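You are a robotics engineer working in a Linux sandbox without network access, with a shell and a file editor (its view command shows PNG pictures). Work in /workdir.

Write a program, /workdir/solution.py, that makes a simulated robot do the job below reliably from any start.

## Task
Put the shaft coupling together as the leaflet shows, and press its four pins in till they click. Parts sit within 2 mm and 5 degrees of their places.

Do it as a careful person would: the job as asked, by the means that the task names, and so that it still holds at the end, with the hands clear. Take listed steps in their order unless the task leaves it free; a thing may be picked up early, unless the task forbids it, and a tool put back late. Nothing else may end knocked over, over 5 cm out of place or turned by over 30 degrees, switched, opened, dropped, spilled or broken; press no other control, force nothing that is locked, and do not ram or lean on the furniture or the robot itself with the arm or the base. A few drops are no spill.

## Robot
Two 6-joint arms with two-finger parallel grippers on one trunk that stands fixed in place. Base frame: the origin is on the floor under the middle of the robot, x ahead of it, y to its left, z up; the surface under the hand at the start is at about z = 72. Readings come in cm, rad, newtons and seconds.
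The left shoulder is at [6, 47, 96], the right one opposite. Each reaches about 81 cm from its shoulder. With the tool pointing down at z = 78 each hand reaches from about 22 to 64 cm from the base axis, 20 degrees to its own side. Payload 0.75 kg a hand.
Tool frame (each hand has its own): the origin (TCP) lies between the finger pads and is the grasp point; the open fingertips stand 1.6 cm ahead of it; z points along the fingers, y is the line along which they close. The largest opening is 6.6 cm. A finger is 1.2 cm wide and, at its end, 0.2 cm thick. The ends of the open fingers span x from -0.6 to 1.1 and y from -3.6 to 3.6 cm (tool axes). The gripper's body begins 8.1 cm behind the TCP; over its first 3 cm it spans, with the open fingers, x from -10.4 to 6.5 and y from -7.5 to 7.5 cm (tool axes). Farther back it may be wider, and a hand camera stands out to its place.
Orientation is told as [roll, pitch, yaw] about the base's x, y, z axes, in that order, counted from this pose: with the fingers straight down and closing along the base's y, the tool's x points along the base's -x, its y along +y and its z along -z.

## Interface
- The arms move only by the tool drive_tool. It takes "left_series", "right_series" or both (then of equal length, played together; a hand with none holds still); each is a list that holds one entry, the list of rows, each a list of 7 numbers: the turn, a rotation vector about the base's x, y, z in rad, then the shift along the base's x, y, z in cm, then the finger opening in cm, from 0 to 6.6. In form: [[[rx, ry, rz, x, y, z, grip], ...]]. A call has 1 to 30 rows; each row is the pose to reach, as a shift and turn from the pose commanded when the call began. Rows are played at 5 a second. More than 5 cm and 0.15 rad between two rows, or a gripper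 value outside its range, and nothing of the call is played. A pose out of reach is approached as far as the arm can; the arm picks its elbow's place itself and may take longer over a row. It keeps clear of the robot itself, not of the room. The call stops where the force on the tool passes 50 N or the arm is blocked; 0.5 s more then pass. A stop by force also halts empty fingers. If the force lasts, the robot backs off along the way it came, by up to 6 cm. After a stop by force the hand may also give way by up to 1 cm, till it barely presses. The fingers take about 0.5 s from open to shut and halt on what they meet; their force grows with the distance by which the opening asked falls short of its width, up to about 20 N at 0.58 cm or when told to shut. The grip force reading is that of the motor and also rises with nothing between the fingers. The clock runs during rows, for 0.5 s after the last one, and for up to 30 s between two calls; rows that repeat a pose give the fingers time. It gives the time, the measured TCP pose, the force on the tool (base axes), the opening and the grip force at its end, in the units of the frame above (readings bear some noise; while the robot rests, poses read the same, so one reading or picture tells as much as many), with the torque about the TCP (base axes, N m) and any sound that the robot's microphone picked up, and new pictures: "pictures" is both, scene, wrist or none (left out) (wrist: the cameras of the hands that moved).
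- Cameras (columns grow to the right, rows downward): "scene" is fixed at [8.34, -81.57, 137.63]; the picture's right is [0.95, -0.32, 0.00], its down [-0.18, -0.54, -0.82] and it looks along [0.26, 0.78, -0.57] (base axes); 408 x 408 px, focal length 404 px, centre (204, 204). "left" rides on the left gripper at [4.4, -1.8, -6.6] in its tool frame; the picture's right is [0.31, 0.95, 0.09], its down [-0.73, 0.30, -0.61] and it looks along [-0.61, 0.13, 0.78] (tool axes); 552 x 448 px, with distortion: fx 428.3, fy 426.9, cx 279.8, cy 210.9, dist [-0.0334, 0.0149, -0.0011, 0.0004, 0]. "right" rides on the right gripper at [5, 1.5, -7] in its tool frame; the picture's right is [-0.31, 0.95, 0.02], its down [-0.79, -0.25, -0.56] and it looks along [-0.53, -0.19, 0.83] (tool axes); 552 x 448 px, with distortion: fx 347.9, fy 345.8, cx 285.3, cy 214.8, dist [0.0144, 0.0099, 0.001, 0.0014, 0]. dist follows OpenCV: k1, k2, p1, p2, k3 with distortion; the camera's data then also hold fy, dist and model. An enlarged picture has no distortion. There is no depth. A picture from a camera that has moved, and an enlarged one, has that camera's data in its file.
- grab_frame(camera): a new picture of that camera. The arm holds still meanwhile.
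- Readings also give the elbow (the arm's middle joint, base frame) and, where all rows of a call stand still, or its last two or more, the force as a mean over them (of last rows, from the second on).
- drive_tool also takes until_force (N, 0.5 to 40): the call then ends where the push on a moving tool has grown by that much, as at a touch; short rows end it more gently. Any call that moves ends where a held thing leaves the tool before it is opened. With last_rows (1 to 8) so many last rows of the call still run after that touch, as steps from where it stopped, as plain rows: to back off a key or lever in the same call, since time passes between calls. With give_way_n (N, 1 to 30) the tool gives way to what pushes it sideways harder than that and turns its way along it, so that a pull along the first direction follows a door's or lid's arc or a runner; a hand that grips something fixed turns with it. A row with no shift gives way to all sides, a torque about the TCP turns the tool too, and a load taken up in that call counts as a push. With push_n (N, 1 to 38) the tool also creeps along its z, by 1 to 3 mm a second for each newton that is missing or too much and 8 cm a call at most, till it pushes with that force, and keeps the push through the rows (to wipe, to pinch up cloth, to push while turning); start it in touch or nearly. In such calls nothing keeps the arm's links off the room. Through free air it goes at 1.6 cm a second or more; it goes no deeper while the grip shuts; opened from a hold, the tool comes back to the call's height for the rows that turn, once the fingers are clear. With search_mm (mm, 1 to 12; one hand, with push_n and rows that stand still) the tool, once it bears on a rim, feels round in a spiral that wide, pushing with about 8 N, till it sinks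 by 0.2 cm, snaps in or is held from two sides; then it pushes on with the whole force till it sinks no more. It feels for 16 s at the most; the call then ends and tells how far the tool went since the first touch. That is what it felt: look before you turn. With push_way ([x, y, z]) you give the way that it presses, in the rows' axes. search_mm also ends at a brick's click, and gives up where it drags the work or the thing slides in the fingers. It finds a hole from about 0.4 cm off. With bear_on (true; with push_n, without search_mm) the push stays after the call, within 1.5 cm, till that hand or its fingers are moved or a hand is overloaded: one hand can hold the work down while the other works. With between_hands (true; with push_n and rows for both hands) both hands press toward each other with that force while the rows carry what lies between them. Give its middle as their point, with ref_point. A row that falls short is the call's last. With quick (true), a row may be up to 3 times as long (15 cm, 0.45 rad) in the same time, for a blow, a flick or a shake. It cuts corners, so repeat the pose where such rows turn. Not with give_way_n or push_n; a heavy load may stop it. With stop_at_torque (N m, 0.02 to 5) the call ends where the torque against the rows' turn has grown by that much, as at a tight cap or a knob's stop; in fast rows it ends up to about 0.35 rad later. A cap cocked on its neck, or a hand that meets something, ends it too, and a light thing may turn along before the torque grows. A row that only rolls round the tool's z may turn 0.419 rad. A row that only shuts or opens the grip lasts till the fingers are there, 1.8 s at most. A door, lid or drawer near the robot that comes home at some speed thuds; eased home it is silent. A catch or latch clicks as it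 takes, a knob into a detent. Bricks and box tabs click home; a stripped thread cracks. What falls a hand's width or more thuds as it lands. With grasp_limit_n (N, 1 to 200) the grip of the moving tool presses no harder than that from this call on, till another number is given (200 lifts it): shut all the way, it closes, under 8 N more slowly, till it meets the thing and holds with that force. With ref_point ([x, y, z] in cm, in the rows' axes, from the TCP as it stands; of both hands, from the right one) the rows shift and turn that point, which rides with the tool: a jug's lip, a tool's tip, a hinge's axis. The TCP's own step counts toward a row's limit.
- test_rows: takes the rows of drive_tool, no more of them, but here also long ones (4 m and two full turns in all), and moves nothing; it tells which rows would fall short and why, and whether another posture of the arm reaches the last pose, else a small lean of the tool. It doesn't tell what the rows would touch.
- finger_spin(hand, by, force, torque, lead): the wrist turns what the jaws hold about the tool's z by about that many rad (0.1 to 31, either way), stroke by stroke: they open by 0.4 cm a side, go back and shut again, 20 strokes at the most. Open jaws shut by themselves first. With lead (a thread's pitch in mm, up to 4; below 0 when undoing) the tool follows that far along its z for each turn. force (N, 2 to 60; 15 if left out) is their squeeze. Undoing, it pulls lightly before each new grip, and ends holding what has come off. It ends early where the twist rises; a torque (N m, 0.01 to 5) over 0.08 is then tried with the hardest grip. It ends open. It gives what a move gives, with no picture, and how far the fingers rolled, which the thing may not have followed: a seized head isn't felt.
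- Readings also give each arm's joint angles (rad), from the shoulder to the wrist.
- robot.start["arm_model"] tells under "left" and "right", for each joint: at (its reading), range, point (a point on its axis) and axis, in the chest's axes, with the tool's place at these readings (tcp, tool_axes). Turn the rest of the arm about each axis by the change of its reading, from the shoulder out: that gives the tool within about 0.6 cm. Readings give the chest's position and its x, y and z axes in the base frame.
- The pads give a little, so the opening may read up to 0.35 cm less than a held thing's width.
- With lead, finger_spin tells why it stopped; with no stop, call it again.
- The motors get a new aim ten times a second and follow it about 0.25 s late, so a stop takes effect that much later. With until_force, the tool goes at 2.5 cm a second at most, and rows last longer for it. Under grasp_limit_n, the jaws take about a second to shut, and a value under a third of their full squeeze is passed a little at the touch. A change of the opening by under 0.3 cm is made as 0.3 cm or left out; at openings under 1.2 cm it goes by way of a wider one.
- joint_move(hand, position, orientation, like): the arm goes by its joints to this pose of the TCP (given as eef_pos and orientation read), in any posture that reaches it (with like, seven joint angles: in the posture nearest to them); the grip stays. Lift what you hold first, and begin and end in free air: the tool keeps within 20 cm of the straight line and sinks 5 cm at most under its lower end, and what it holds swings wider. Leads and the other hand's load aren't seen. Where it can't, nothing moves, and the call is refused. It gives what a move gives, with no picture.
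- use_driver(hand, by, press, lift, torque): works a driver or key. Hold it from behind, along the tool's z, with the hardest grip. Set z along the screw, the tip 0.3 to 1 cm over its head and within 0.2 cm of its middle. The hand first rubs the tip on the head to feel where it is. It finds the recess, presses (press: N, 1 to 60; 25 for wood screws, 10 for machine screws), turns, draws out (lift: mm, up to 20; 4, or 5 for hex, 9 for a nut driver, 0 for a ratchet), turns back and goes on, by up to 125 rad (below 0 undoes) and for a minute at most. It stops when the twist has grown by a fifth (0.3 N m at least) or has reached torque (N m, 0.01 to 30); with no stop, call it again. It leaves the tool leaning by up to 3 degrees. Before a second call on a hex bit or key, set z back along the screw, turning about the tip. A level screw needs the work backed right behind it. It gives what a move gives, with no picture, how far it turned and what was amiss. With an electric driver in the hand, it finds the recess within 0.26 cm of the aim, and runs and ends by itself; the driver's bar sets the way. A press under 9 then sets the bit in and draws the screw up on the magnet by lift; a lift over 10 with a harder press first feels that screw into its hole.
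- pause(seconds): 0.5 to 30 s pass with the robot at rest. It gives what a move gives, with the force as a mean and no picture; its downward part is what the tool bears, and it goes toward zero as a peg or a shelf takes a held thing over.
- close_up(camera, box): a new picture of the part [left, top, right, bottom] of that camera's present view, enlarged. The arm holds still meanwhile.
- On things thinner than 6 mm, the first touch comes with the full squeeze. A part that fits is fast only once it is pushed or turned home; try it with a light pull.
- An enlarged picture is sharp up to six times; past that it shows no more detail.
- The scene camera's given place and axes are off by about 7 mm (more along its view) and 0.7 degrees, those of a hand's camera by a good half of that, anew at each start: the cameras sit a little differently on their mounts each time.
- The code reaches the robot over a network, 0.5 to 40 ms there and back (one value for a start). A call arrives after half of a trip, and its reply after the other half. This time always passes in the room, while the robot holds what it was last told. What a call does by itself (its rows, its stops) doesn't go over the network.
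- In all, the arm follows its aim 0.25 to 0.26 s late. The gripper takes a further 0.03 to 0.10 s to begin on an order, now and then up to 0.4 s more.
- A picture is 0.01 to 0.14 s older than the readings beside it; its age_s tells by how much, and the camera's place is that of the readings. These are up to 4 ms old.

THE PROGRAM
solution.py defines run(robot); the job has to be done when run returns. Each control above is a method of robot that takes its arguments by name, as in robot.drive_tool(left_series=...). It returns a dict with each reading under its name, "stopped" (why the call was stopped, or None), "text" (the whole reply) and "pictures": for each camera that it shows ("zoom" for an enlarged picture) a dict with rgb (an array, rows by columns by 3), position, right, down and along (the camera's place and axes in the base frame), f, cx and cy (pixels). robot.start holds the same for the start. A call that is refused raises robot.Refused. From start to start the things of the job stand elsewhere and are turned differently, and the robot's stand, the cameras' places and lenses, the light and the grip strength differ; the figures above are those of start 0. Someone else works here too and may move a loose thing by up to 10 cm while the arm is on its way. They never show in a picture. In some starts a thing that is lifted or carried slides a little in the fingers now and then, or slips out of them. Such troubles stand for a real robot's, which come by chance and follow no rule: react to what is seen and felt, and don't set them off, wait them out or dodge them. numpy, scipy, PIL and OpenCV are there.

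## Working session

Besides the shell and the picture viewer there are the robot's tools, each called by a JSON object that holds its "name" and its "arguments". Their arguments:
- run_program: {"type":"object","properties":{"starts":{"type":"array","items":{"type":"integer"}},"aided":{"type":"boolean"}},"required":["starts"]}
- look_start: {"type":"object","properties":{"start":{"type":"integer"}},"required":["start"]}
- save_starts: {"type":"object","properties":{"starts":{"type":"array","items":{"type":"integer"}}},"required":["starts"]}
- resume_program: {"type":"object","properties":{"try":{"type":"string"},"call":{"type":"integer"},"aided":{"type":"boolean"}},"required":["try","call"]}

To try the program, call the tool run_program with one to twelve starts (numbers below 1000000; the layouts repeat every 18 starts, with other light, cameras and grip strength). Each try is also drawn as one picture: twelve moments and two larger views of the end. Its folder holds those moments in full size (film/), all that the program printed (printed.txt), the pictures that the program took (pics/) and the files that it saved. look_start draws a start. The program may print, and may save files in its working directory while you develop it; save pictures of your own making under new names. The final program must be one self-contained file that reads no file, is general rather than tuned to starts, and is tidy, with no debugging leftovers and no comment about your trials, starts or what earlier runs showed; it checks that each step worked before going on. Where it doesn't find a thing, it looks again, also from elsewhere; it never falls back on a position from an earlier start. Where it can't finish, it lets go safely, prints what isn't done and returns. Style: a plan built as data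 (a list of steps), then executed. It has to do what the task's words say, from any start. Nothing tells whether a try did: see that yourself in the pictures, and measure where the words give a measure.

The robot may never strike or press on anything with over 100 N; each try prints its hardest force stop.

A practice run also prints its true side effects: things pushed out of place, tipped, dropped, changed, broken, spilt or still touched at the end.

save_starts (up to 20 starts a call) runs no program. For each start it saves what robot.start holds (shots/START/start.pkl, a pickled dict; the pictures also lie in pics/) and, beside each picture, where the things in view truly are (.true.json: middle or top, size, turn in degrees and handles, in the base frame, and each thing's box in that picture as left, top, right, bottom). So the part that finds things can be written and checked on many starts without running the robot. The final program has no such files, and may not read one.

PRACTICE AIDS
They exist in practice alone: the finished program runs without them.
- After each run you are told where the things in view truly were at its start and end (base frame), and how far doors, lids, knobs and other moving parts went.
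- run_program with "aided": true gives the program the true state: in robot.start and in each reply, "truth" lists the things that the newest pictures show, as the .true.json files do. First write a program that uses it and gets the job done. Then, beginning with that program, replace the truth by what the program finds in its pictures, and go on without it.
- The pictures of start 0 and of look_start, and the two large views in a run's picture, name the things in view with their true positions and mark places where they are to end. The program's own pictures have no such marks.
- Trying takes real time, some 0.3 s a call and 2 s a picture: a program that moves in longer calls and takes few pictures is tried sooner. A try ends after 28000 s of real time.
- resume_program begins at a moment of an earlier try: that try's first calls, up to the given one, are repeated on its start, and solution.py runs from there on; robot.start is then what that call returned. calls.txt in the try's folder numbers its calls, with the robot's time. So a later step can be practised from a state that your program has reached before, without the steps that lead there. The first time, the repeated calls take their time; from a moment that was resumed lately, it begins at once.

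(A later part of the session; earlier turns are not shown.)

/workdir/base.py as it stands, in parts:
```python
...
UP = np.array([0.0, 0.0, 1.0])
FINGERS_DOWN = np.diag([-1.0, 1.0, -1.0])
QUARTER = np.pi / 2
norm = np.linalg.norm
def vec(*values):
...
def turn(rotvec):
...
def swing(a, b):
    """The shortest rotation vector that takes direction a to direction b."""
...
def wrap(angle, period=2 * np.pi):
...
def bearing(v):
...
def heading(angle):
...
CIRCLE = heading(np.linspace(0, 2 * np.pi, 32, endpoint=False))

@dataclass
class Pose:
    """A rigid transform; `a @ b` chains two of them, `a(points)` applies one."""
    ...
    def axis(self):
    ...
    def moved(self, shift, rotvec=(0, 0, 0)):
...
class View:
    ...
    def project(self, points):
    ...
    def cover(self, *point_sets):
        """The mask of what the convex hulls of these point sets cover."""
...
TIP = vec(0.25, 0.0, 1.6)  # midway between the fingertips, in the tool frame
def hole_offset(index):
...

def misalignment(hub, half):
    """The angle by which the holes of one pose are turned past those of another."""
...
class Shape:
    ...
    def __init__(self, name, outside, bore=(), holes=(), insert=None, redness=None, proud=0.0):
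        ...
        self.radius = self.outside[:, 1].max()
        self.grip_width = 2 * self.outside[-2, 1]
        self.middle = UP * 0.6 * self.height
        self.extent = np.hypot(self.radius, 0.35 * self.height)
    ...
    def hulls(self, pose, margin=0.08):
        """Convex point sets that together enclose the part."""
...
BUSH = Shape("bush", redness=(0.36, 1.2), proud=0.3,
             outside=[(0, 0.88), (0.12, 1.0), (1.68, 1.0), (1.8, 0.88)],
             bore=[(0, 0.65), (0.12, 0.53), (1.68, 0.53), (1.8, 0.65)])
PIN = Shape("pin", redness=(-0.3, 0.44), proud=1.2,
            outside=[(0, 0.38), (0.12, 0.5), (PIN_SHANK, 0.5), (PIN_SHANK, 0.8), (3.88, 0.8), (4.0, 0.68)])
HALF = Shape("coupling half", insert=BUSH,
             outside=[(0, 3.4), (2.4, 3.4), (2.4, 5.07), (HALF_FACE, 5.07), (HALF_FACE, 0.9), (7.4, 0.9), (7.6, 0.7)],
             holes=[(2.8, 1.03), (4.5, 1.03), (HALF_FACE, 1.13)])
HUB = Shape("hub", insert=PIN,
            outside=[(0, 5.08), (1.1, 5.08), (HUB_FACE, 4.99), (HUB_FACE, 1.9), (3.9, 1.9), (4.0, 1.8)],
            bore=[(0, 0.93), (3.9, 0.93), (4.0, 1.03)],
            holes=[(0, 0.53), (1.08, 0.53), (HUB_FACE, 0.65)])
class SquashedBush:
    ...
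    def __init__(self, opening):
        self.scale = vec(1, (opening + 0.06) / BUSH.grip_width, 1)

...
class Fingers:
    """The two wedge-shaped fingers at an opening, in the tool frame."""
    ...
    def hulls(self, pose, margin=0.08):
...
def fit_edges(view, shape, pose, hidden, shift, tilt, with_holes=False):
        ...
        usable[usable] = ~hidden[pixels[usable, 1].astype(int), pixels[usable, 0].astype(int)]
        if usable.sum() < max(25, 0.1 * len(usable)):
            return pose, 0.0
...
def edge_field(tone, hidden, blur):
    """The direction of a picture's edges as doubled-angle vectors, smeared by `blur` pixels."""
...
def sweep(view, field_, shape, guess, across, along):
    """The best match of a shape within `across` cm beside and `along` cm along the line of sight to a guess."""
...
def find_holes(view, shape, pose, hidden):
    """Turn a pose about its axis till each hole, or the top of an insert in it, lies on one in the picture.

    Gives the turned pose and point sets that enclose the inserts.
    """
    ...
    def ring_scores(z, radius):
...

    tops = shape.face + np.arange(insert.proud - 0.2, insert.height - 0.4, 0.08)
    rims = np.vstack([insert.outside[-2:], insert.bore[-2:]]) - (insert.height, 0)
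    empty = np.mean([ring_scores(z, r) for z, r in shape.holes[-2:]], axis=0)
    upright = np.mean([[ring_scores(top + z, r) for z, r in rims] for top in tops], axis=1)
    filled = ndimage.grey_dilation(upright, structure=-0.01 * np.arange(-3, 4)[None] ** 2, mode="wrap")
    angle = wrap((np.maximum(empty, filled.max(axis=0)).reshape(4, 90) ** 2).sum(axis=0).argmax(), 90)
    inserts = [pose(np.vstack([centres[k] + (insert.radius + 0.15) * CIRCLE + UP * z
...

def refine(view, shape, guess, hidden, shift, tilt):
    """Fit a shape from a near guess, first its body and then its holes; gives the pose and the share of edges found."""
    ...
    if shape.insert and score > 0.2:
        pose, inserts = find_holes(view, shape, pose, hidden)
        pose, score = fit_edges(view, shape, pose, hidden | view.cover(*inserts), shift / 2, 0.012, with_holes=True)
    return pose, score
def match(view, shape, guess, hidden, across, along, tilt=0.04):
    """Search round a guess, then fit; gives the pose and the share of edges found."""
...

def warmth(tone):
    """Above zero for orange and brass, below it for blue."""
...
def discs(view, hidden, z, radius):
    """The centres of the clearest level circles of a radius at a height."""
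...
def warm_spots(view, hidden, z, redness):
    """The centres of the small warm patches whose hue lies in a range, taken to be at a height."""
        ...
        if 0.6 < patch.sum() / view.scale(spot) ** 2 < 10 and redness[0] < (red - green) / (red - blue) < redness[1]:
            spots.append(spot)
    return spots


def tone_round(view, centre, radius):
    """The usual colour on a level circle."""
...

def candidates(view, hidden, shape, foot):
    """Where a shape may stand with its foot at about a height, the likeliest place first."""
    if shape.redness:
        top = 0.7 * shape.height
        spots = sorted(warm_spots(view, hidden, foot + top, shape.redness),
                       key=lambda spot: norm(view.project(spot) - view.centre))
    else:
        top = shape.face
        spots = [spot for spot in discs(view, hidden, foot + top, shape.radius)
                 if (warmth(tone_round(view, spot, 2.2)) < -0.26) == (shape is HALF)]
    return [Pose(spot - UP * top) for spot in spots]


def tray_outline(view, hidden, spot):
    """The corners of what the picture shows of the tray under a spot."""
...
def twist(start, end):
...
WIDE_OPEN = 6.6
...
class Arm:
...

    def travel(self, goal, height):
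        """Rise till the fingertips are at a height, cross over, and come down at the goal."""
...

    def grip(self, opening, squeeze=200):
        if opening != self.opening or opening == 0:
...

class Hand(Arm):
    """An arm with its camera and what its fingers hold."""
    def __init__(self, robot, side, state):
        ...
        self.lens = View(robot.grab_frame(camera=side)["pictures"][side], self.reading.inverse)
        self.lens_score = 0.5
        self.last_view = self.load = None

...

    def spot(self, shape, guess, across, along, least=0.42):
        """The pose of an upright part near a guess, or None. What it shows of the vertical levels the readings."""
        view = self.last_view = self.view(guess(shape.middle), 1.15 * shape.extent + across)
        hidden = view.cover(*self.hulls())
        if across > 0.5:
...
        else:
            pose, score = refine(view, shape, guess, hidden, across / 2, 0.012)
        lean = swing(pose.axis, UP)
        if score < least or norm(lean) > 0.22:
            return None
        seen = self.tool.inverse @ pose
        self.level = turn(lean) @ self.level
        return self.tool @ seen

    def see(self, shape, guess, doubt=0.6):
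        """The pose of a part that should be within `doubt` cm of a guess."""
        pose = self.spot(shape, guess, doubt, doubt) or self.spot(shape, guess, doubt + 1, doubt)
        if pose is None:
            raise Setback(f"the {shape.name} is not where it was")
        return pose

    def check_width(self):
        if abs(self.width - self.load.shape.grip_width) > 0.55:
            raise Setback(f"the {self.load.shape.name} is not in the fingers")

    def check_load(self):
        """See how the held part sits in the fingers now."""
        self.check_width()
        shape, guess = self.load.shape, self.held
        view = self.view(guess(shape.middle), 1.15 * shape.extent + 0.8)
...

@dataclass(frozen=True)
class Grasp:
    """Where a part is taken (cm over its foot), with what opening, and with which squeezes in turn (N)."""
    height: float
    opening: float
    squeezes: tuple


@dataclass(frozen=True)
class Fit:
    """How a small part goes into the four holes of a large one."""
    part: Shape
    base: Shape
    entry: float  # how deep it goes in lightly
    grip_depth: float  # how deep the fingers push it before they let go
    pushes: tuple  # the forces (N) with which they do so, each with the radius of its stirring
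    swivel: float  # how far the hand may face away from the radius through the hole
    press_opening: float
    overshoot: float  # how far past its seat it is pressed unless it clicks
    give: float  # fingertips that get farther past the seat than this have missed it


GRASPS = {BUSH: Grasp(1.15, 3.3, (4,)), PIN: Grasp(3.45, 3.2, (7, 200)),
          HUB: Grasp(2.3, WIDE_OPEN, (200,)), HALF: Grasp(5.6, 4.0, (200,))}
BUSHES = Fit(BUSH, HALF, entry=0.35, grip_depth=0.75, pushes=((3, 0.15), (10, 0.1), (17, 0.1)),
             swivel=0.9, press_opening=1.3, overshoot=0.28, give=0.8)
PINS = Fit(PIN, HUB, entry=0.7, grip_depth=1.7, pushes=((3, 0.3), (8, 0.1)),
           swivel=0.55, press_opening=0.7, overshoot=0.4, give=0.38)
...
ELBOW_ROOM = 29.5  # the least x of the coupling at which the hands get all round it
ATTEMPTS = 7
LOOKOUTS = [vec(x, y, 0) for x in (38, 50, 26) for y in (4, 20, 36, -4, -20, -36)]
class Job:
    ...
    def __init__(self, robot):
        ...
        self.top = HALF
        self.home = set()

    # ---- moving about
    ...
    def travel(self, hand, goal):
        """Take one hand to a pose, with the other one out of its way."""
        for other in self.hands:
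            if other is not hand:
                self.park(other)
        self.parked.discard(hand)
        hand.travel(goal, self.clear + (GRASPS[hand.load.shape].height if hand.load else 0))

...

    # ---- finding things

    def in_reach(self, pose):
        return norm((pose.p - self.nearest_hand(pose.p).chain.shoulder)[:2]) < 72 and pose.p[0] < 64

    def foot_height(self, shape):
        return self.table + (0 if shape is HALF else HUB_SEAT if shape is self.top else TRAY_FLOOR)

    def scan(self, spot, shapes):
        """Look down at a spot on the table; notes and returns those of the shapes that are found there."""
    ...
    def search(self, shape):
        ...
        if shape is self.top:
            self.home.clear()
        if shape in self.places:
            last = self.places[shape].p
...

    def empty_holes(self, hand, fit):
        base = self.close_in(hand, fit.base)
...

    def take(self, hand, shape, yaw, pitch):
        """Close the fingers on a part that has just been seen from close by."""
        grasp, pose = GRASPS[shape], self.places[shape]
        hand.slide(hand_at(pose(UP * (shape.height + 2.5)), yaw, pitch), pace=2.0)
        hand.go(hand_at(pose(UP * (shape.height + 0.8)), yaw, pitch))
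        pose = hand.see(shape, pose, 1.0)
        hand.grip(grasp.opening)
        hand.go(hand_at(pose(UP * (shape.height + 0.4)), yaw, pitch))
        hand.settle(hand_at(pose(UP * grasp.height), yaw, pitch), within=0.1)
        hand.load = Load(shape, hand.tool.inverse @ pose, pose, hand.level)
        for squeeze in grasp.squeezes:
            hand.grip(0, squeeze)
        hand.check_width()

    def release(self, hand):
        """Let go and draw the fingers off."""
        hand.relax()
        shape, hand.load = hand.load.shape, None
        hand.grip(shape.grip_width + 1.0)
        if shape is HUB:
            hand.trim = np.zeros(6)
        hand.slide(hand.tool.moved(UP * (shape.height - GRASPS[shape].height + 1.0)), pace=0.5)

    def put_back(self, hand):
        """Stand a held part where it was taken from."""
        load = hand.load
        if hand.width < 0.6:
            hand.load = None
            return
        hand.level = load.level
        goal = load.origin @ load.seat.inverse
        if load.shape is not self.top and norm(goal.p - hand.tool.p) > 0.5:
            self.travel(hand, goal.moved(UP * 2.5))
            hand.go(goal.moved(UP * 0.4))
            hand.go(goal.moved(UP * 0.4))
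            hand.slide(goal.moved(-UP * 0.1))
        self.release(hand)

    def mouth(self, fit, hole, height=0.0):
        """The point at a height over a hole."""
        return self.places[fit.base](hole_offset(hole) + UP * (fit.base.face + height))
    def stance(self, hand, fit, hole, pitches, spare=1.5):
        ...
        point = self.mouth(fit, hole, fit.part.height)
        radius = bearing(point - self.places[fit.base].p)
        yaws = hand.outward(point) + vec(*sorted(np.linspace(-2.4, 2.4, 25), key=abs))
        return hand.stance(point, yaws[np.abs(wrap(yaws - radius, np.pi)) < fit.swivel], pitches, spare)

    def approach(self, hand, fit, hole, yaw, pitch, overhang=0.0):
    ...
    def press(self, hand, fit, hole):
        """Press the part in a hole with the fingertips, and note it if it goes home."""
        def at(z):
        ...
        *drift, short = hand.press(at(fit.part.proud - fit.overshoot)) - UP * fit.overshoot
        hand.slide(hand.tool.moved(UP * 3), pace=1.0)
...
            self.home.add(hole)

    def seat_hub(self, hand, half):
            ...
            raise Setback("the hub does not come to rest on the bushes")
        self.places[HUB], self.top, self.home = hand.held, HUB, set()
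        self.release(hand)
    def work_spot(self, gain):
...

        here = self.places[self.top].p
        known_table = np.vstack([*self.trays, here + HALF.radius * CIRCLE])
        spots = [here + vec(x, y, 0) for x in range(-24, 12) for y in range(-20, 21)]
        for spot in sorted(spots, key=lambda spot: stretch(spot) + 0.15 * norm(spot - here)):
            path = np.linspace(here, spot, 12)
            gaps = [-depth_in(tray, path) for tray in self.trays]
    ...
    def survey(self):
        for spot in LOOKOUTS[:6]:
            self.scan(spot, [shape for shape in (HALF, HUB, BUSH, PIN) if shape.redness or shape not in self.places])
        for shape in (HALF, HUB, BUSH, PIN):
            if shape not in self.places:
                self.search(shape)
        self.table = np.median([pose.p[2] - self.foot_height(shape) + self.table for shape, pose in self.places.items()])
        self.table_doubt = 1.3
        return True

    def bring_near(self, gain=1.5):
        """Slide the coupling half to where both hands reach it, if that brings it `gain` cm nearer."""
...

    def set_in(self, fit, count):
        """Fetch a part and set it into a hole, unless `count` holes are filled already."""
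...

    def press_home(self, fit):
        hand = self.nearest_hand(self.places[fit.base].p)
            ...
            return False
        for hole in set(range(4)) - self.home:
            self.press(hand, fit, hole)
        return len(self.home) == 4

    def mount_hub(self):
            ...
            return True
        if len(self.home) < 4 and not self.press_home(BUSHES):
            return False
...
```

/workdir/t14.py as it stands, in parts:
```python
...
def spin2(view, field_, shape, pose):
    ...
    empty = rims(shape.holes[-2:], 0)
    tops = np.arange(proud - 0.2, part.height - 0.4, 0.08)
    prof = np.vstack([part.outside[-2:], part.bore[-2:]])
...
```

View /workdir/v/ov.png

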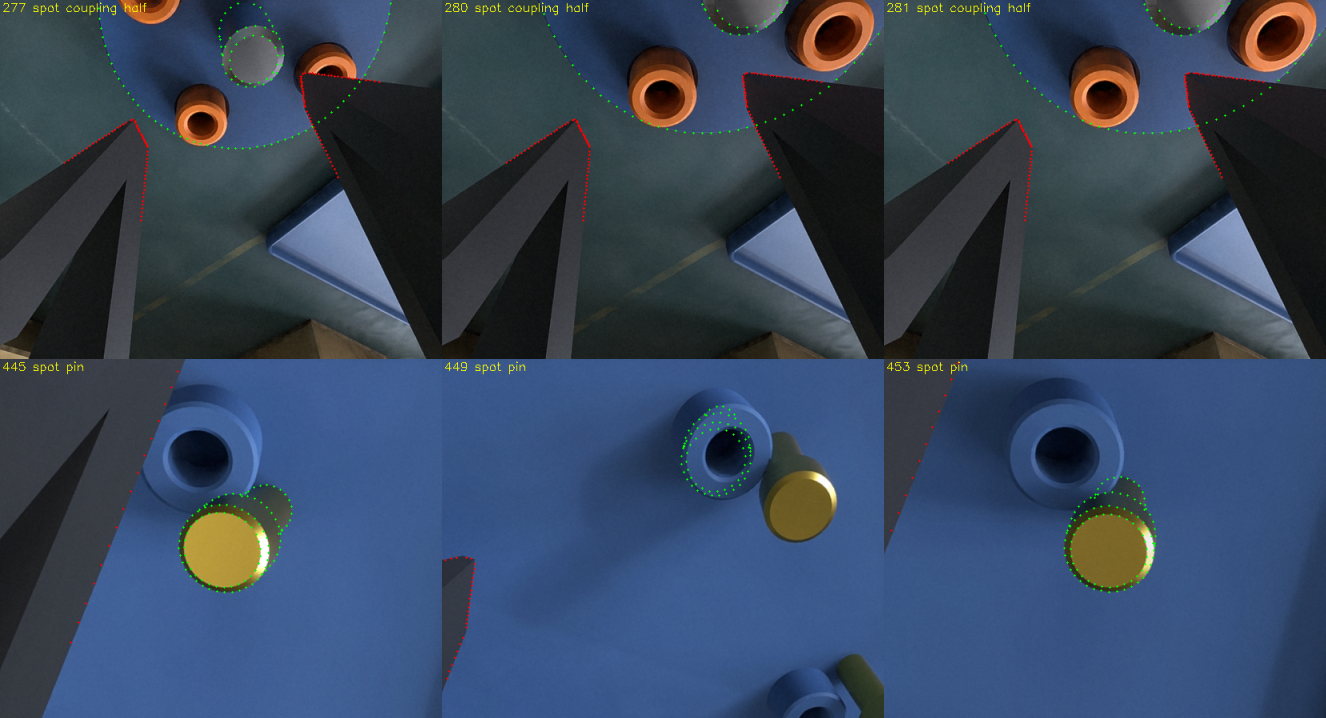

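```bash
cd /workdir && python3 - <<'EOF'
from ed import *
sub(C,"if usable.sum() < max(25, 0.1 * len(usable)):","if usable.sum() < max(25, 0.05 * len(usable)):")
sub(C,"Gives the turned pose and point sets that enclose the inserts.","Gives the turned pose and, by hole, how far the inserts that it shows stand over the face.")
sub(C,"tops = shape.face + np.arange(","tops = np.arange(")
sub(C,"ring_scores(top + z, r)","ring_scores(shape.face + top + z, r)")
span(C,"    angle = wrap((np.maximum(empty","def refine(",'''    angle = int(wrap((np.maximum(empty, filled.max(axis=0)).reshape(4, 90) ** 2).sum(axis=0).argmax(), 90))
    return pose.moved(0, pose.axis * np.radians(angle)), {
        hole: tops[filled[:, k].argmax()] for hole, k in enumerate(range(angle, angle + 360, 90))
        if filled[:, k].max() > max(empty[k], 0.3)}


''')
sub(C,"""        pose, inserts = find_holes(view, shape, pose, hidden)
""","""        pose, tops = find_holes(view, shape, pose, hidden)
        rim = (shape.insert.radius + 0.15) * CIRCLE + UP * shape.face
        inserts = [pose(hole_offset(hole) + np.vstack([rim, rim + UP * top])) for hole, top in tops.items()]
""")
EOF
./build.sh debug; cat > t16.py <<'EOF'
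from t11 import *
SH={s.name:s for s in (HALF,HUB,BUSH,PIN)}
for run in sys.argv[1:]:
    L=[l.split() for l in open(f'runs/{run}/log.txt')]
    a=min(int(l[0]) for l in L if l[1:5]==['=====','press','the','bushes']); b=min(int(l[0]) for l in L if l[1:3]==['took','hub'])
    ev=[(int(l[0]),'P'+l[2][:1]) for l in L if l[1] in('pressed','SETBACK') and a<int(l[0])<b]
    for rec in fits(run):
        if rec[2]=='coupling half' and a<rec[0]<b:
            v=load_view(run,rec); pose=Pose(rec[7],rec[8]); tool=Pose(rec[9],rec[10])
            t=find_holes(v,HALF,pose,v.cover(*Fingers(rec[11]).hulls(tool)))[1]
            ev.append((rec[0],','.join(f"{t[h]*100:.0f}" if h in t else '-' for h in range(4))))
    print(run[9:],*[e[1] for e in sorted(ev)])
EOF
export OMP_NUM_THREADS=1; python3 t16.py 029_start{98,99,100,101,102,104,105,106,107}
```

```text
98 90,-,106,138 98,98,-,- 98,-,-,- P0 -,-,-,138 -,58,-,138 P1 34,-,82,138 -,34,82,138 P2 -,-,-,138 -,-,-,138 P3 34,-,-,- -,34,66,-
99 98,82,-,82 98,82,-,- 98,-,-,82 P0 -,74,-,82 -,74,-,82 P1 26,-,90,82 -,34,82,82 P2 -,-,-,82 -,-,-,82 P3 -,-,-,- -,-,18,-
100 58,82,90,106 58,82,-,114 74,74,-,98 P0 -,74,90,122 -,66,82,- P1 -,34,106,106 34,34,90,106 P2 -,50,-,98 -,-,-,90 P3 -,-,-,- -,-,58,-
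101 130,82,138,138 138,-,-,- 138,82,-,- 130,82,-,- Pt 130,82,138,138 138,-,-,- 138,82,-,- 138,90,-,- Pt 130,82,138,138 138,-,-,138 138,82,-,- P0 -,82,-,122 18,82,-,- P1 18,42,138,122 -,34,122,122 P2 -,-,34,138 -,-,34,138 P3 -,-,-,- -,-,-,-
102 106,114,98,82 106,114,-,82 114,106,-,- P0 34,114,106,82 34,106,-,74 P1 42,-,98,82 -,-,90,- P2 34,-,-,90 34,-,-,82 P3 34,42,-,- 34,42,-,-
104 82,82,98,82 82,74,114,74 82,74,-,- P0 -,82,98,66 34,82,-,66 P1 34,-,90,82 -,-,90,74 P2 -,-,-,98 26,-,-,98 P3 -,-,-,- -,34,66,- -,34,-,- P0 -,-,-,- -,-,-,-
105 90,98,82,82 90,-,90,- 82,-,-,90 P0 -,90,-,- 26,90,-,- P1 34,42,-,- -,-,66,- P2 34,-,-,98 34,-,34,82 P3 -,-,42,- -,-,-,-
106 122,114,106,130 122,-,114,130 122,114,-,- P0 -,114,114,138 -,106,-,- P1 26,-,122,130 -,-,114,122 P2 -,26,18,130 -,26,-,122 P3 -,-,-,- -,18,-,-
107 114,114,114,114 122,-,122,130 114,114,-,138 Ps 82,114,114,114 90,-,122,138 90,106,-,138 P0 -,114,106,130 -,106,98,- P1 26,18,130,122 -,-,122,130 P2 -,26,-,106 -,-,-,114 P3 -,-,-,- -,-,-,-
```

```bash
cd /workdir && python3 - <<'EOF'
import re,glob,numpy as np
for f in sorted(glob.glob('runs/02[379]_*/log.txt')):
    cum=np.zeros(2); on=False; m=[]; off=[]; sv=[]
    for l in open(f):
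        l=l.replace('coupling ','')
        w=l.split()
        if 'set bush 1' in l: on=True
        if len(w)>3 and w[1]=='spot' and float(w[3])>0.55:
            v=[np.array(x.split(),float) for x in re.findall(r'\[(.*?)\]',l)]
            if not on: sv.append(f"{w[2][0:2]}{np.linalg.norm(v[2]):.0f}"); continue
            if w[2] in('half','hub'): cum=np.zeros(2)
            else: cum+=v[2]; m.append(np.linalg.norm(cum)); off.append(np.linalg.norm(v[1][:2]))
    print(f[5:17],np.round(np.percentile(m,[50,100]),1),np.round(max(off),1),*sv)
EOF
```

```text
023_start13/ [1.3 3.6] 0.7 hu2 bu0 bu0 bu1 ha4 bu0 pi1 pi1 ha2 ha0
023_start3/l [2.  2.9] 0.6 hu4 bu0 bu1 bu1 ha4 bu0 pi1 pi1 ha2 ha0
023_start4/l [1.3 2.3] 0.8 ha3 pi0 pi1 hu3 bu0 bu1 bu1 ha2 ha0
027_start1/l [0.6 2.2] 1.2 ha0 bu0 pi0 pi0 hu2 bu0 bu1 ha0 ha0
027_start11/ [0.8 2. ] 0.8 ha4 pi0 pi1 bu3 hu0 bu0 bu0 ha2 ha0
027_start2/l [0.8 1.4] 1.0 ha3 pi1 pi1 pi1 hu2 bu0 bu1 bu1 ha1 ha0
027_start26/ [1.  1.5] 1.0 pi2 pi1 ha3 hu0 bu0 bu1 bu1 ha1 ha0
027_start5/l [1. 3.] 0.7 ha1 hu0 bu0 bu1 pi5 pi2 ha1 ha0
027_start7/l [0.8 1.9] 0.9 ha5 hu0 bu0 bu1 bu1 bu1 pi0 pi0 pi0 ha1 ha0
029_start100 [0.7 6.2] 1.6 ha3 hu0 bu0 bu1 bu1 bu6 pi2 pi2 pi4 ha3 ha0
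029_start101 [0.7 2.5] 0.8 ha4 bu1 pi0 pi0 pi2 bu2 hu0 bu0 bu0 ha2 ha0
029_start102 [0.6 1.8] 1.0 ha1 pi0 pi0 pi1 hu1 bu0 bu1 bu1 ha2 ha0
029_start104 [0.8 1.2] 0.5 hu1 bu0 bu0 bu0 ha2 bu0 pi0 pi0 pi1 ha1 ha0
029_start105 [8.9 9.2] 0.7 pi5 pi2 ha4 bu0 hu0 bu0 bu1 ha1 ha1
029_start106 [1.3 3. ] 0.9 ha6 bu0 hu1 bu0 bu2 bu1 pi1 pi1 ha2 ha0
029_start107 [0.9 2. ] 1.4 hu1 bu0 bu0 bu0 ha1 bu0 pi0 pi0 pi1 ha1 ha1 ha0
029_start98/ [0.9 1.5] 0.5 pi2 pi0 pi2 ha3 hu0 bu0 bu1 bu1 ha1 ha0
029_start99/ [0.8 1.5] 0.6 ha3 hu0 bu0 bu1 bu1 bu1 pi0 pi0 pi1 ha1 ha0
```

```bash
cd /workdir && python3 - <<'EOF'
from ed import *
# --- vision: parts in any attitude
sub(C,"def warmth(tone):",'''def match_fallen(view, shape, middle, hidden):
    """Fit a small part that lies or leans any way round with its middle near a point."""
    field_, guesses = edge_field(view.tone, hidden, 4.0), []
    for tip in (1.5, 1.0, 0.5):
        for way in CIRCLE[::1 if tip > 1.2 else 2]:
            R = turn(tip * way)
            guesses.append(sweep(view, field_, shape, Pose(middle - R @ shape.middle, R), 1.5, 1.0))
    guesses.sort(key=lambda entry: -entry[0])
    return max((refine(view, shape, guess, hidden, 0.25, 0.12) for _, guess in guesses[:6]), key=lambda fit: fit[1])


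def warmth(tone):''')
span(C,"def candidates(","def tray_outline",'''def candidates(view, hidden, shape, foot):
    """Where a shape may stand with its foot at about a height, the likeliest place first."""
    if shape.redness:
        top = 0.7 * shape.height
        spots = warm_spots(view, hidden, foot + top, shape.redness)
    else:
        top = shape.face
        spots = [spot for spot in discs(view, hidden, foot + top, shape.radius)
                 if (warmth(tone_round(view, spot, 2.2)) < -0.26) == (shape is HALF)]
    return [spot - UP * top for spot in spots]


''')
sub(C,"            spots.append(spot)\n    return spots\n","            spots.append(spot)\n    return sorted(spots, key=lambda spot: norm(view.project(spot) - view.centre))\n")
sub(B,"        self.grip_width = 2 * self.outside[-2, 1]\n","")
sub(B,"/ BUSH.grip_width, 1)","/ (2 * BUSH.radius), 1)")
sub(B,"def misalignment(",'''def stands(pose):
    return pose.axis[2] > 0.88


def misalignment(''')
# --- arm
span(E,"    def travel(self, goal, height):","    def grip(",'''    def untwisted(self, pose):
        """A pose turned about the vertical till the wrist is well within its range."""
        roll = wrap(bearing(pose.R[:, 1]) - QUARTER - self.outward(pose.p))
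        return pose.moved(0, UP * (np.clip(roll, -1.0, 1.0) - roll))

    def travel(self, goal, height):
        """Rise till the fingertips are at a height, cross over, and come down at the goal."""
        start, end = (pose.moved(UP * max(height - pose(TIP)[2], 0)) for pose in (self.tool, goal))
        detour = [self.untwisted(start), self.untwisted(end)] if norm(twist(start, end)[3:]) > 0.5 else []
        for over in (start, *detour, end):
            move = twist(self.tool, over)
            if norm(move[:3]) > 1 or norm(move[3:]) > 0.1:
                self.slide(over, pace=2.5)
        self.go(goal)

''')
# --- hand
span(F,"@dataclass\nclass Load:","class Hand(",'''@dataclass(frozen=True)
class Grasp:
    """How a part is taken from above."""
    height: float  # along the part, from its foot to the fingertips
    sink: float  # how far below that point of its axis the fingertips go
    cover: float  # how far the part then reaches up between the fingers
    width: float
    opening: float
    squeezes: tuple  # N, one after the other


GRASPS = {BUSH: Grasp(1.15, 0.0, 0.65, 2.0, 3.3, (4,)), PIN: Grasp(3.45, 0.0, 0.55, 1.6, 3.2, (7, 200)),
          HUB: Grasp(2.3, 0.0, 1.7, 3.8, WIDE_OPEN, (200,)), HALF: Grasp(5.6, 0.0, 2.0, 1.8, 4.0, (200,))}
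SIDE_GRASPS = {BUSH: Grasp(0.4, 0.4, 1.4, 2.0, 2.8, (5,)), PIN: Grasp(1.5, 0.35, 1.2, 1.0, 1.9, (7, 200))}


@dataclass
class Load:
    """A part in the fingers: how it sits in the tool frame, where it stood, and the level found there."""
    shape: Shape
    grasp: Grasp
    seat: Pose
    origin: Pose
    level: np.ndarray


''')
sub(F,"        self.lens_score = 0.5\n","        self.lens_score, self.level_doubt = 0.5, 0.22\n")
span(F,"    def spot(self,","    def see(",'''    def spot(self, shape, guess, across, along, least=0.42):
        """The pose of a part near a guess, or None. What an upright one shows of the vertical levels the readings."""
        view = self.last_view = self.view(guess(shape.middle), 1.15 * shape.extent + across)
        hidden = view.cover(*self.hulls())
        if across > 0.5:
            pose, score = match(view, shape, guess, hidden, across, along)
        else:
            pose, score = refine(view, shape, guess, hidden, across / 2, 0.012)
        lean = swing(pose.axis, UP)
        log("spot", shape.name, round(score, 2), pose.p, "off", pose.p - guess.p, "lean", np.degrees(lean[:2]), pic=(view, shape, pose))  # DEBUG
        if score < least or norm(swing(pose.axis, guess.axis)) > 0.22:
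            return None
        seen = self.tool.inverse @ pose
        if shape.insert or norm(lean) < self.level_doubt:
            self.level = turn(lean) @ self.level
        return self.tool @ seen

    def spot_fallen(self, shape, middle):
        """The pose of a small part that has fallen over near a point, or None."""
        view = self.view(middle, shape.height / 2 + 1.8)
        pose, score = match_fallen(view, shape, middle, view.cover(*self.hulls()))
        log("fallen", shape.name, round(score, 2), pose.p, "off", pose(shape.middle) - middle, "axis", pose.axis, pic=(view, shape, pose))  # DEBUG
        return pose if score > 0.6 and abs(pose(shape.middle)[2] - middle[2]) < 2 else None

    def insert_tops(self, shape, pose):
        """By hole, how far the inserts that the last picture shows stand over a large part's face."""
        view = self.placed(self.last_view)
        return find_holes(view, shape, pose, view.cover(*self.hulls()))[1]

''')
sub(F,"self.load.shape.grip_width","self.load.grasp.width")
# --- job
span(G,"@dataclass(frozen=True)\nclass Grasp:","@dataclass(frozen=True)\nclass Fit","")
span(G,"GRASPS = {BUSH","BUSHES = Fit","")
sub(G,"(GRASPS[hand.load.shape].height if hand.load else 0)","(hand.load.grasp.height if hand.load else 0)")
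span(G,"        for other in self.hands:\n","        self.parked.discard","        if not self.other(hand).load:\n            self.park(self.other(hand))\n")
sub(G,"    # ---- finding things\n",'''    def other(self, hand):
        return self.hands[hand is self.hands[0]]

    def facings(self, hand, point, swivel):
        """Yaws for a hand at a point, the easiest first, within `swivel` of the line through the coupling's axis."""
        radius = bearing(point - self.places[self.top].p)
        yaws = hand.outward(point) + vec(*sorted(np.linspace(-2.4, 2.4, 25), key=abs))
        return yaws[np.abs(wrap(yaws - radius, np.pi)) < swivel]

    # ---- finding things
''')
span(G,"    def in_reach(self, pose):","    def foot_height",'''    def in_reach(self, point):
        return norm((point - self.nearest_hand(point).chain.shoulder)[:2]) < 72 and point[0] < 64

''')
span(G,"    def scan(self, spot, shapes):","    def empty_holes",'''    def find(self, hand, view, shape, fallen=True):
        """Look for a part in a hand's present view, standing or else fallen over; notes its place if it is there."""
        foot, hidden = self.foot_height(shape), hand.placed(view).cover(*hand.hulls(0.3))
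        if shape.redness and self.top in self.places:
            hidden |= view.cover(np.vstack(self.top.hulls(self.places[self.top], 1.0)))
        for guess in list(filter(self.in_reach, candidates(view, hidden, shape, foot)))[:4]:
            level = hand.level
            pose = hand.spot(shape, Pose(guess), 1.2, 2.5, least=0.68 if shape.redness else 0.5)
            if pose and self.in_reach(pose.p) and abs(pose.p[2] - foot) < self.table_doubt:
                self.places[shape] = pose
                return True
            hand.level = level
        if shape.redness and fallen:
            for middle in list(filter(self.in_reach, warm_spots(view, hidden, foot + 1.0, shape.redness)))[:3]:
                pose = hand.spot_fallen(shape, middle)
                if pose:
                    self.places[shape] = pose
                    return True
        return False

    def look_down(self, spot):
        """Look at a spot on the table from high up; gives the hand that does so and its view."""
        hand, target = self.nearest_hand(spot), vec(*spot[:2], self.table)
        eye = vec(np.clip(target[0] - 8, 22, 27), target[1], self.table + 36)
        pose = hand_at(eye, 0, np.arctan2(target[0] - eye[0], 36) + 0.05 + np.arcsin(hand.lens.pose.axis[0]))
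        self.travel(hand, pose.moved(eye - pose(hand.lens.pose.p)))
        hand.grip(WIDE_OPEN)
        view = hand.view()
        hand.check_lens(view)
        return hand, view

    def search(self, shape):
        """Find a part, beginning where one was last seen."""
        spots = LOOKOUTS
        if shape in self.places:
            last = self.places[shape].p
            spots = [last] + sorted(LOOKOUTS, key=lambda spot: norm((spot - last)[:2]))
        if not any(self.find(*self.look_down(spot), shape) for spot in spots):
            raise Setback(f"no {shape.name} is to be found")

    def close_in(self, hand, shape):
        """Hover over a part with open fingers and see where it is; looks for it anew if it has been moved."""
        for _ in range(4):
            guess = self.places[shape]
            yaw, top = hand.outward(guess.p), guess(UP * shape.face)
            pitch = max(norm((top - hand.chain.shoulder)[:2]) - EASY_REACH - 6, 0) / hand.chain.hand_length
            self.hover(hand, top, self.clear + 1.5 - top[2], yaw, min(pitch, 0.7))
            hand.grip(WIDE_OPEN)
            pose = hand.spot(shape, guess, 2.2, 1.5, least=0.55 if shape.redness else 0.42)
            if pose:
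                self.places[shape] = pose
                return pose
            if shape is self.top:
                self.proof[:] = 0
            if not self.find(hand, hand.view(), shape):
                self.search(shape)
        raise Setback(f"the {shape.name} cannot be made out from close by")

''')
span(G,"    def take(self, hand","    def put_back",'''    def take(self, hand, shape, yaw, pitch):
        """Close the fingers on a part that has just been seen from close by."""
        def at(rise):
            return hand_at(pose(UP * grasp.height) + UP * (rise - grasp.sink), yaw, pitch)

        pose = self.places[shape]
        grasp = (GRASPS if stands(pose) else SIDE_GRASPS)[shape]
        if norm(twist(hand.tool, at(0))[3:]) > 0.6:
            self.travel(hand, at(hand.above(at(0))))
        hand.slide(at(grasp.cover + 2.5), pace=2.0)
        hand.go(at(grasp.cover + 0.8))
        pose = hand.see(shape, pose, 1.0)
        hand.grip(grasp.opening)
        hand.go(at(grasp.cover + 0.4))
        if grasp.sink:
            hand.settle(at(grasp.cover), within=0.1)
            hand.work_in(at(grasp.cover), at(0), radii=(0.3, 0.6))
            hand.relax()
        else:
            hand.settle(at(0), within=0.1)
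        hand.load = Load(shape, grasp, hand.tool.inverse @ pose, pose, hand.level)
        for squeeze in grasp.squeezes:
            hand.grip(0, squeeze)
        log("took", shape.name, hand.width, hand.load.seat.p, hand.load.seat.axis)  # DEBUG
        hand.check_width()

    def take_fallen(self, hand, shape):
        """Pick up a part that lies on its side, with its top away from the camera."""
        pose = self.close_in(hand, shape)
        if stands(pose):
            raise Setback(f"the {shape.name} stands after all")
        outward = hand.outward(pose.p)
        if shape is BUSH and pose.axis @ heading(outward) < 0:
            pose = self.places[shape] = pose @ Pose(UP * BUSH.height, FINGERS_DOWN)
        yaw = outward + np.clip(wrap(bearing(pose.axis) - outward), -2.9, 2.9)
        self.take(hand, shape, *hand.stance(pose.p, [yaw], pitches_from(0)))
        hand.slide(hand.tool.moved(UP * 3), pace=1.0)
        hand.check_load()

    def hand_over(self, taker, shape, pitch):
        """Have the other hand pick up a fallen part and hold it out upright, and take it from there."""
        giver = self.other(taker)
        self.take_fallen(giver, shape)
        side = np.sign(taker.chain.shoulder[1])
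        spot = vec(32, 10 * side, self.table + 18)
        yaw = giver.outward(spot)
        across = yaw - side * QUARTER
        ready = hand_at(spot + 2 * UP - 16 * heading(yaw), yaw)
        self.travel(giver, ready)
        try:
            giver.settle(giver.carrying(spot, yaw, QUARTER), within=0.6)
            self.hover(taker, giver.held(UP * shape.height), 6.5, across, pitch)
            taker.grip(WIDE_OPEN)
            self.places[shape] = taker.see(shape, giver.held, 2.2)
            taker.grip(4.5)
            self.take(taker, shape, across, pitch)
            taker.load.origin = Pose(vec(*self.places[self.top].p[:2] + (9, 0), self.table))
            self.places[shape], giver.load = giver.load.origin, None
            giver.grip(3.5)
        finally:
            if giver.load:
                self.places[shape], taker.load = giver.load.origin, None
                taker.grip(4.5)
                taker.slide(taker.tool.moved(UP * 4), pace=1.0)
            giver.slide(giver.tool.moved(-8 * giver.tool.axis), pace=1.0)
            giver.go(ready)

    def release(self, hand):
        """Let go and draw the fingers off."""
        hand.relax()
        load, hand.load = hand.load, None
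        hand.grip(load.grasp.width + 1.0)
        if load.shape is HUB:
            hand.trim = np.zeros(6)
        hand.slide(hand.tool.moved(UP * (load.grasp.cover + 1.0)), pace=0.5)

''')
sub(G,'''        radius = bearing(point - self.places[fit.base].p)
        yaws = hand.outward(point) + vec(*sorted(np.linspace(-2.4, 2.4, 25), key=abs))
        return hand.stance(point, yaws[np.abs(wrap(yaws - radius, np.pi)) < fit.swivel], pitches, spare)
''','''        return hand.stance(point, self.facings(hand, point, fit.swivel), pitches, spare)
''')
sub(G,'''        hand.slide(hand.tool.moved(UP * 3), pace=1.0)
        if hand.clicks > clicks or norm(drift) < 0.5 and -fit.give < short < -0.1:
            self.home.add(hole)
''','''        self.proof[hole] += hand.clicks > clicks
        hand.slide(hand.tool.moved(UP * 3), pace=1.0)
        if hand.clicks == clicks and norm(drift) < 0.5 and -fit.give < short < -0.1:
            tops = hand.insert_tops(fit.base, hand.see(fit.base, self.places[fit.base], 1.0))
            self.proof[hole] += 1 if tops.get(hole, 0) < fit.part.proud + 0.3 else 0.4
            log("tops", tops)  # DEBUG
''')
sub(G,'"""Press the part in a hole with the fingertips, and note it if it goes home."""','"""Press the part in a hole with the fingertips, and note whether it is heard, felt and seen to be home."""')
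sub(G,"        self.home = set()\n","        self.proof = np.zeros(4)  # by hole; from 1 on its part is taken to be home\n")
sub(G,"            self.home.clear()\n            raise","            self.proof[:] = 0\n            raise")
sub(G,"self.places[HUB], self.top, self.home = hand.held, HUB, set()","self.places[HUB], self.top, self.proof = hand.held, HUB, np.zeros(4)")
sub(G,"for hole in set(range(4)) - self.home:","for hole in np.flatnonzero(self.proof < 1):")
sub(G,"return len(self.home) == 4","return self.proof.min() >= 1")
sub(G,"if len(self.home) < 4 and not","if self.proof.min() < 1 and not")
span(G,"        here = self.places[self.top].p\n        known_table","            path = np.linspace",'''        def cost(spot):
            crowding = max(0, 7 + max(depth_in(tray, [spot])[0] for tray in self.trays))
            return stretch(spot) + 0.15 * norm(spot - here) + 0.8 * crowding

        here = self.places[self.top].p
        if stretch(here) <= gain or not self.trays:
            return None
        known_table = np.vstack([*self.trays, here + HALF.radius * CIRCLE])
        for spot in sorted((here + vec(x, y, 0) for x in range(-24, 12) for y in range(-20, 21)), key=cost):
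''')
span(G,"        for spot in LOOKOUTS[:6]:","        for shape in (HALF, HUB, BUSH, PIN):\n            if",'''        for spot in LOOKOUTS[:6]:
            hand, view = self.look_down(spot)
            for shape in (HALF, HUB):
                if shape not in self.places:
                    self.find(hand, view, shape)
            for shape in (BUSH, PIN):
                if self.find(hand, view, shape, fallen=False):
                    hidden = hand.placed(view).cover(*hand.hulls(0.3), *self.coupling_hull())
                    self.trays.append(tray_outline(view, hidden, self.places[shape].p))
''')
sub(G,'''        foot, hidden = self.foot_height(shape), hand.placed(view).cover(*hand.hulls(0.3))
        if shape.redness and self.top in self.places:
            hidden |= view.cover(np.vstack(self.top.hulls(self.places[self.top], 1.0)))
''','''        foot = self.foot_height(shape)
        hidden = hand.placed(view).cover(*hand.hulls(0.3), *(self.coupling_hull() if shape.redness else []))
''')
sub(G,"    def find(self, hand",'''    def coupling_hull(self):
        return [np.vstack(self.top.hulls(self.places[self.top], 1.0))] if self.top in self.places else []

    def find(self, hand''')
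sub(G,"        self.table_doubt = 1.3\n","        self.table_doubt = 1.3\n        for hand in self.hands:\n            hand.level_doubt = 0.065\n")
span(G,"    def set_in(self, fit, count):","    def press_home",'''    def fetcher(self, shape):
        """The hand that will hold a small part upright: the nearer one, or the other if the part has fallen over."""
        hand = self.nearest_hand(self.places[shape].p)
        return hand if stands(self.places[shape]) else self.other(hand)

    def set_in(self, fit, count):
        """Fetch a part and set it into a hole, unless `count` holes are filled already."""
        hand = self.fetcher(fit.part)
        empty = self.empty_holes(hand, fit)
        if 4 - len(empty) >= count:
            return True
        if self.top is HALF and self.work_spot(3.5) is not None:
            self.bring_near()
            empty = self.empty_holes(hand, fit)
        hole = max(empty, key=lambda hole: norm(self.mouth(fit, hole) - hand.chain.shoulder))
        self.proof[hole] = 0
        (yaw, pitch), level = self.stance(hand, fit, hole, pitches_from(0)), hand.level
        self.search(fit.part)
        if self.fetcher(fit.part) is not hand:
            return False
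        if stands(self.places[fit.part]):
            tip = self.close_in(hand, fit.part)(UP * GRASPS[fit.part].height)
            if not stands(self.places[fit.part]):
                return False
            swivel = np.interp(norm((tip - self.places[self.top].p)[:2]), (7, 9, 10), (0.2, 0.7, 1.6))
            pick_yaw, pitch = hand.stance(tip, self.facings(hand, tip, swivel)[:11], pitches_from(pitch))
            yaw, pitch = self.stance(hand, fit, hole, [pitch], spare=1.0)
            log("stance", hole, np.degrees([pick_yaw, yaw, pitch]))  # DEBUG
            self.take(hand, fit.part, pick_yaw, pitch)
        else:
            self.hand_over(hand, fit.part, pitch)
        hand.level = level
        self.insert(hand, fit, hole, yaw, pitch)
        return 5 - len(empty) >= count

''')
sub(G,"ATTEMPTS = 7","ATTEMPTS = 10")
EOF
cat > x2.py <<'EOF'
def topple(job, shape, k):
    job.search(shape)
    hand = job.nearest_hand(job.places[shape].p)
    pose = job.close_in(hand, shape)
    if not stands(pose): return True
    yaw = hand.outward(pose.p) + (0.5, -0.6, 0.1, -0.2)[k]
    pitch = 0.55 if k % 2 == 0 else -0.4
    job.take(hand, shape, yaw, -np.sign(pitch) * (0.5 if shape is BUSH else 0.0))
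    hand.slide(hand.tool.moved(UP * 3), pace=1)
    hand.slide(hand_at(hand.tool(TIP), yaw, pitch), pace=1)
    hand.load = None
    hand.grip(5.0)
    job.robot.pause(seconds=2)
    return True
PLAN[2:] = [Step("topple", topple, (BUSH, k)) for k in range(4)] + [Step("topple", topple, (PIN, k)) for k in range(4)] + [Step("look", lambda job, s: job.search(s) or True, (PIN,))] + PLAN[2:4]
ATTEMPTS = 3
EOF
./build.sh debug "$(cat x2.py)"
```

```text
(no output)
```

{"name": "run_program", "arguments": {"starts": [105,106,101], "aided": true}}

```text
start 105: the program ran to its end; ended at 163 s after 165 calls; force stops 0; side effects: none; picture: runs/030_start105/film.png
truly, at the start (base frame, cm): coupling half middle [48.2, -1.7, 76.5], turned 177.0 degrees; coupling hub middle [44.9, -24.3, 75.1], turned 155.0 degrees; rubber bush middle [32.1, -18.7, 74.0], turned -179.0 degrees; rubber bush middle [30.8, -23.3, 74.0], turned 31.0 degrees; rubber bush middle [30.9, -26.9, 74.0], turned 122.0 degrees; rubber bush middle [32.1, -35.0, 74.0], turned -44.0 degrees; coupling pin middle [37.5, 28.5, 75.1], turned -155.0 degrees; coupling pin middle [35.9, 18.2, 75.1], turned 23.0 degrees; coupling pin middle [45.4, 28.4, 75.1], turned -53.0 degrees; coupling pin middle [43.7, 16.5, 75.1], turned -68.0 degrees; coupling pin tray middle [40.7, 22.4, 73.7], turned -94.0 degrees; coupling bush tray middle [38.2, -24.8, 73.4], turned -81.0 degrees; flapped carton near flap middle [66.3, 5.6, 82.7], turned to 181.3 degrees (shut 0.0, open 186.0); shaft coupling leaflet middle [64.8, -27.6, 86.0], turned -92.0 degrees; steel sleeve middle [67.0, 32.6, 79.7], turned 105.0 degrees
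truly, at the end (base frame, cm): coupling half middle [34.9, 0.4, 76.5], turned 174.0 degrees; coupling hub middle [44.9, -24.3, 75.1], turned 155.0 degrees; rubber bush middle [32.1, -18.7, 74.0], turned -179.0 degrees; rubber bush middle [31.3, -22.8, 74.0], turned 32.0 degrees; rubber bush middle [30.6, -27.4, 74.1], turned 132.0 degrees; rubber bush middle [36.0, -34.1, 74.1], turned 176.0 degrees; coupling pin middle [45.4, 28.4, 75.1], turned -53.0 degrees; coupling bush tray middle [38.2, -24.8, 73.4], turned -81.0 degrees; shaft coupling leaflet middle [64.8, -27.6, 86.0], turned -92.0 degrees; coupling pin tray middle [40.7, 22.4, 73.7], turned -94.0 degrees; steel sleeve middle [67.0, 32.6, 79.7], turned 105.0 degrees
truly, parts that move: flapped carton near flap turns from 0 (shut) to 186 (open) degrees: 181.3 at the start, 181.3 to 181.3 on the way, 181.3 at the end
topple: row 1 steps farther than a row can; nothing moved
topple: row 1 steps farther than a row can; nothing moved
topple: row 1 steps farther than a row can; nothing moved
set bush 2 into the coupling half: row 1 steps farther than a row can; nothing moved
set bush 2 into the coupling half: row 1 steps farther than a row can; nothing moved
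set bush 2 into the coupling half: row 1 steps farther than a row can; nothing moved
Not done: topple; topple; topple; topple; look; set bush 1 into the coupling half
T half[34.9, 0.4, 76.5]/174/0
calls 159 real 194 cpu 6

start 106: the program ran to its end; ended at 134 s after 140 calls; force stops 0; side effects: none; picture: runs/030_start106/film.png
truly, at the start (base frame, cm): coupling half middle [38.0, -3.9, 76.1], turned -147.0 degrees; coupling hub middle [42.5, 22.5, 74.6], turned 55.0 degrees; rubber bush middle [28.7, 31.5, 73.5], turned 39.0 degrees; rubber bush middle [31.0, 26.2, 73.5], turned 36.0 degrees; rubber bush middle [29.6, 18.4, 73.5], turned 157.0 degrees; rubber bush middle [29.5, 13.3, 73.5], turned 157.0 degrees; coupling pin middle [27.3, -27.8, 74.6], turned 11.0 degrees; coupling pin middle [29.7, -32.4, 74.6], turned 103.0 degrees; coupling pin middle [36.2, -28.1, 74.6], turned 142.0 degrees; coupling pin middle [37.0, -36.7, 74.6], turned -88.0 degrees; coupling bush tray middle [35.5, 22.6, 72.9], turned -94.0 degrees; flapped carton near flap middle [58.4, 3.5, 82.6], turned to 178.3 degrees (shut 0.0, open 186.0); steel sleeve middle [65.4, 22.6, 78.9], turned 94.0 degrees; steel sleeve middle [61.8, 29.2, 77.3], turned -87.0 degrees; steel sleeve middle [65.2, 25.8, 78.9], turned 40.0 degrees; coupling pin tray middle [33.9, -30.6, 73.2], turned -88.0 degrees
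truly, at the end (base frame, cm): coupling half middle [35.9, -0.8, 76.1], turned -148.0 degrees; coupling hub middle [42.5, 22.5, 74.6], turned 55.0 degrees; rubber bush middle [30.2, 32.6, 73.5], turned 51.0 degrees; rubber bush middle [27.0, 24.5, 73.7], turned 179.0 degrees; rubber bush middle [29.5, 19.1, 73.7], turned 79.0 degrees; rubber bush middle [29.5, 13.3, 73.5], turned 157.0 degrees; coupling pin middle [27.3, -27.8, 74.6], turned 11.0 degrees; coupling pin middle [29.7, -32.4, 74.6], turned 103.0 degrees; coupling pin middle [36.2, -28.1, 74.6], turned 142.0 degrees; coupling pin middle [37.0, -36.7, 74.6], turned -88.0 degrees; coupling bush tray middle [35.5, 22.6, 72.9], turned -94.0 degrees; coupling pin tray middle [33.9, -30.6, 73.2], turned -88.0 degrees; shaft coupling leaflet middle [63.6, -29.8, 85.5], turned -84.0 degrees; flapped carton near flap middle [58.4, 3.5, 82.6], turned to 178.3 degrees (shut 0.0, open 186.0); full carton middle [70.9, 28.7, 78.5], turned -86.0 degrees
truly, parts that move: flapped carton near flap turns from 0 (shut) to 186 (open) degrees: 178.3 at the start, 178.3 to 178.3 on the way, 178.3 at the end; flapped carton right flap turns from 0 (shut) to 178 (open) degrees: 165.2 at the start, 165.2 to 165.2 on the way, 165.2 at the end
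topple: row 1 steps farther than a row can; nothing moved
topple: row 1 steps farther than a row can; nothing moved
topple: row 1 steps farther than a row can; nothing moved
set bush 2 into the coupling half: row 1 steps farther than a row can; nothing moved
set bush 2 into the coupling half: row 1 steps farther than a row can; nothing moved
set bush 2 into the coupling half: row 1 steps farther than a row can; nothing moved
Not done: topple; topple; topple; topple; topple; look; set bush 1 into the coupling half
T half[35.9, -0.8, 76.1]/-148/0
calls 134 real 154 cpu 6

start 101: the program ran to its end; ended at 169 s after 177 calls; force stops 1, the hardest at 71 N; side effects: none; picture: runs/030_start101/film.png
truly, at the start (base frame, cm): coupling half middle [35.1, -3.5, 75.5], turned 151.0 degrees; coupling hub middle [39.8, -23.4, 74.1], turned -50.0 degrees; rubber bush middle [28.8, -13.5, 73.0], turned 8.0 degrees; rubber bush middle [30.6, -20.3, 73.0], turned 91.0 degrees; rubber bush middle [29.1, -25.5, 73.0], turned -124.0 degrees; rubber bush middle [31.8, -30.7, 73.0], turned 48.0 degrees; coupling pin middle [22.9, 24.2, 74.1], turned -90.0 degrees; coupling pin middle [24.5, 14.9, 74.1], turned -154.0 degrees; coupling pin middle [31.9, 27.4, 74.1], turned -38.0 degrees; coupling pin middle [32.9, 15.9, 74.1], turned 78.0 degrees; coupling bush tray middle [35.7, -22.2, 72.4], turned -83.0 degrees; coupling pin tray middle [28.0, 22.4, 72.7], turned -83.0 degrees; flapped carton near flap middle [57.7, 6.6, 81.1], turned to 186.0 degrees (shut 0.0, open 186.0); rusty steel sleeve middle [56.9, 30.4, 81.0], turned -111.0 degrees
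truly, at the end (base frame, cm): coupling half middle [32.6, -1.3, 75.5], turned 153.0 degrees; coupling hub middle [39.8, -23.4, 74.1], turned -50.0 degrees; rubber bush middle [28.8, -13.5, 73.0], turned 8.0 degrees; rubber bush middle [30.1, -20.5, 73.0], turned 90.0 degrees; rubber bush middle [27.8, -26.1, 73.1], turned -46.0 degrees; coupling pin middle [22.9, 24.2, 74.1], turned -90.0 degrees; coupling pin middle [24.5, 14.9, 74.1], turned -154.0 degrees; coupling pin middle [31.9, 27.4, 74.1], turned -38.0 degrees; coupling pin middle [32.9, 15.9, 74.1], turned 78.0 degrees; coupling bush tray middle [35.7, -22.2, 72.4], turned -83.0 degrees; steel sleeve middle [49.6, 41.7, 78.7], turned 94.0 degrees; steel sleeve middle [51.7, 39.8, 79.2], turned 40.0 degrees; steel sleeve middle [50.5, 35.1, 76.8], turned -86.0 degrees; steel sleeve middle [55.0, 35.0, 80.8], turned -125.0 degrees; steel sleeve middle [52.2, 40.0, 76.5], turned 20.0 degrees; steel sleeve middle [54.5, 35.8, 78.6], turned 12.0 degrees
truly, parts that move: flapped carton near flap turns from 0 (shut) to 186 (open) degrees: 186 at the start, 186 to 186 on the way, 186 at the end
topple: stopped in row 7 (right hand): the force on the tool passed its limit at 71 N (the readings are from after the stop); the commanded pose is now the measured one
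topple: row 1 steps farther than a row can; nothing moved
topple: row 1 steps farther than a row can; nothing moved
topple: row 1 steps farther than a row can; nothing moved
set bush 2 into the coupling half: row 1 steps farther than a row can; nothing moved
set bush 2 into the coupling half: row 1 steps farther than a row can; nothing moved
set bush 2 into the coupling half: row 1 steps farther than a row can; nothing moved
Not done: topple; topple; topple; topple; look; set bush 1 into the coupling half
T half[32.6, -1.3, 75.5]/153/0
calls 171 real 199 cpu 8
```

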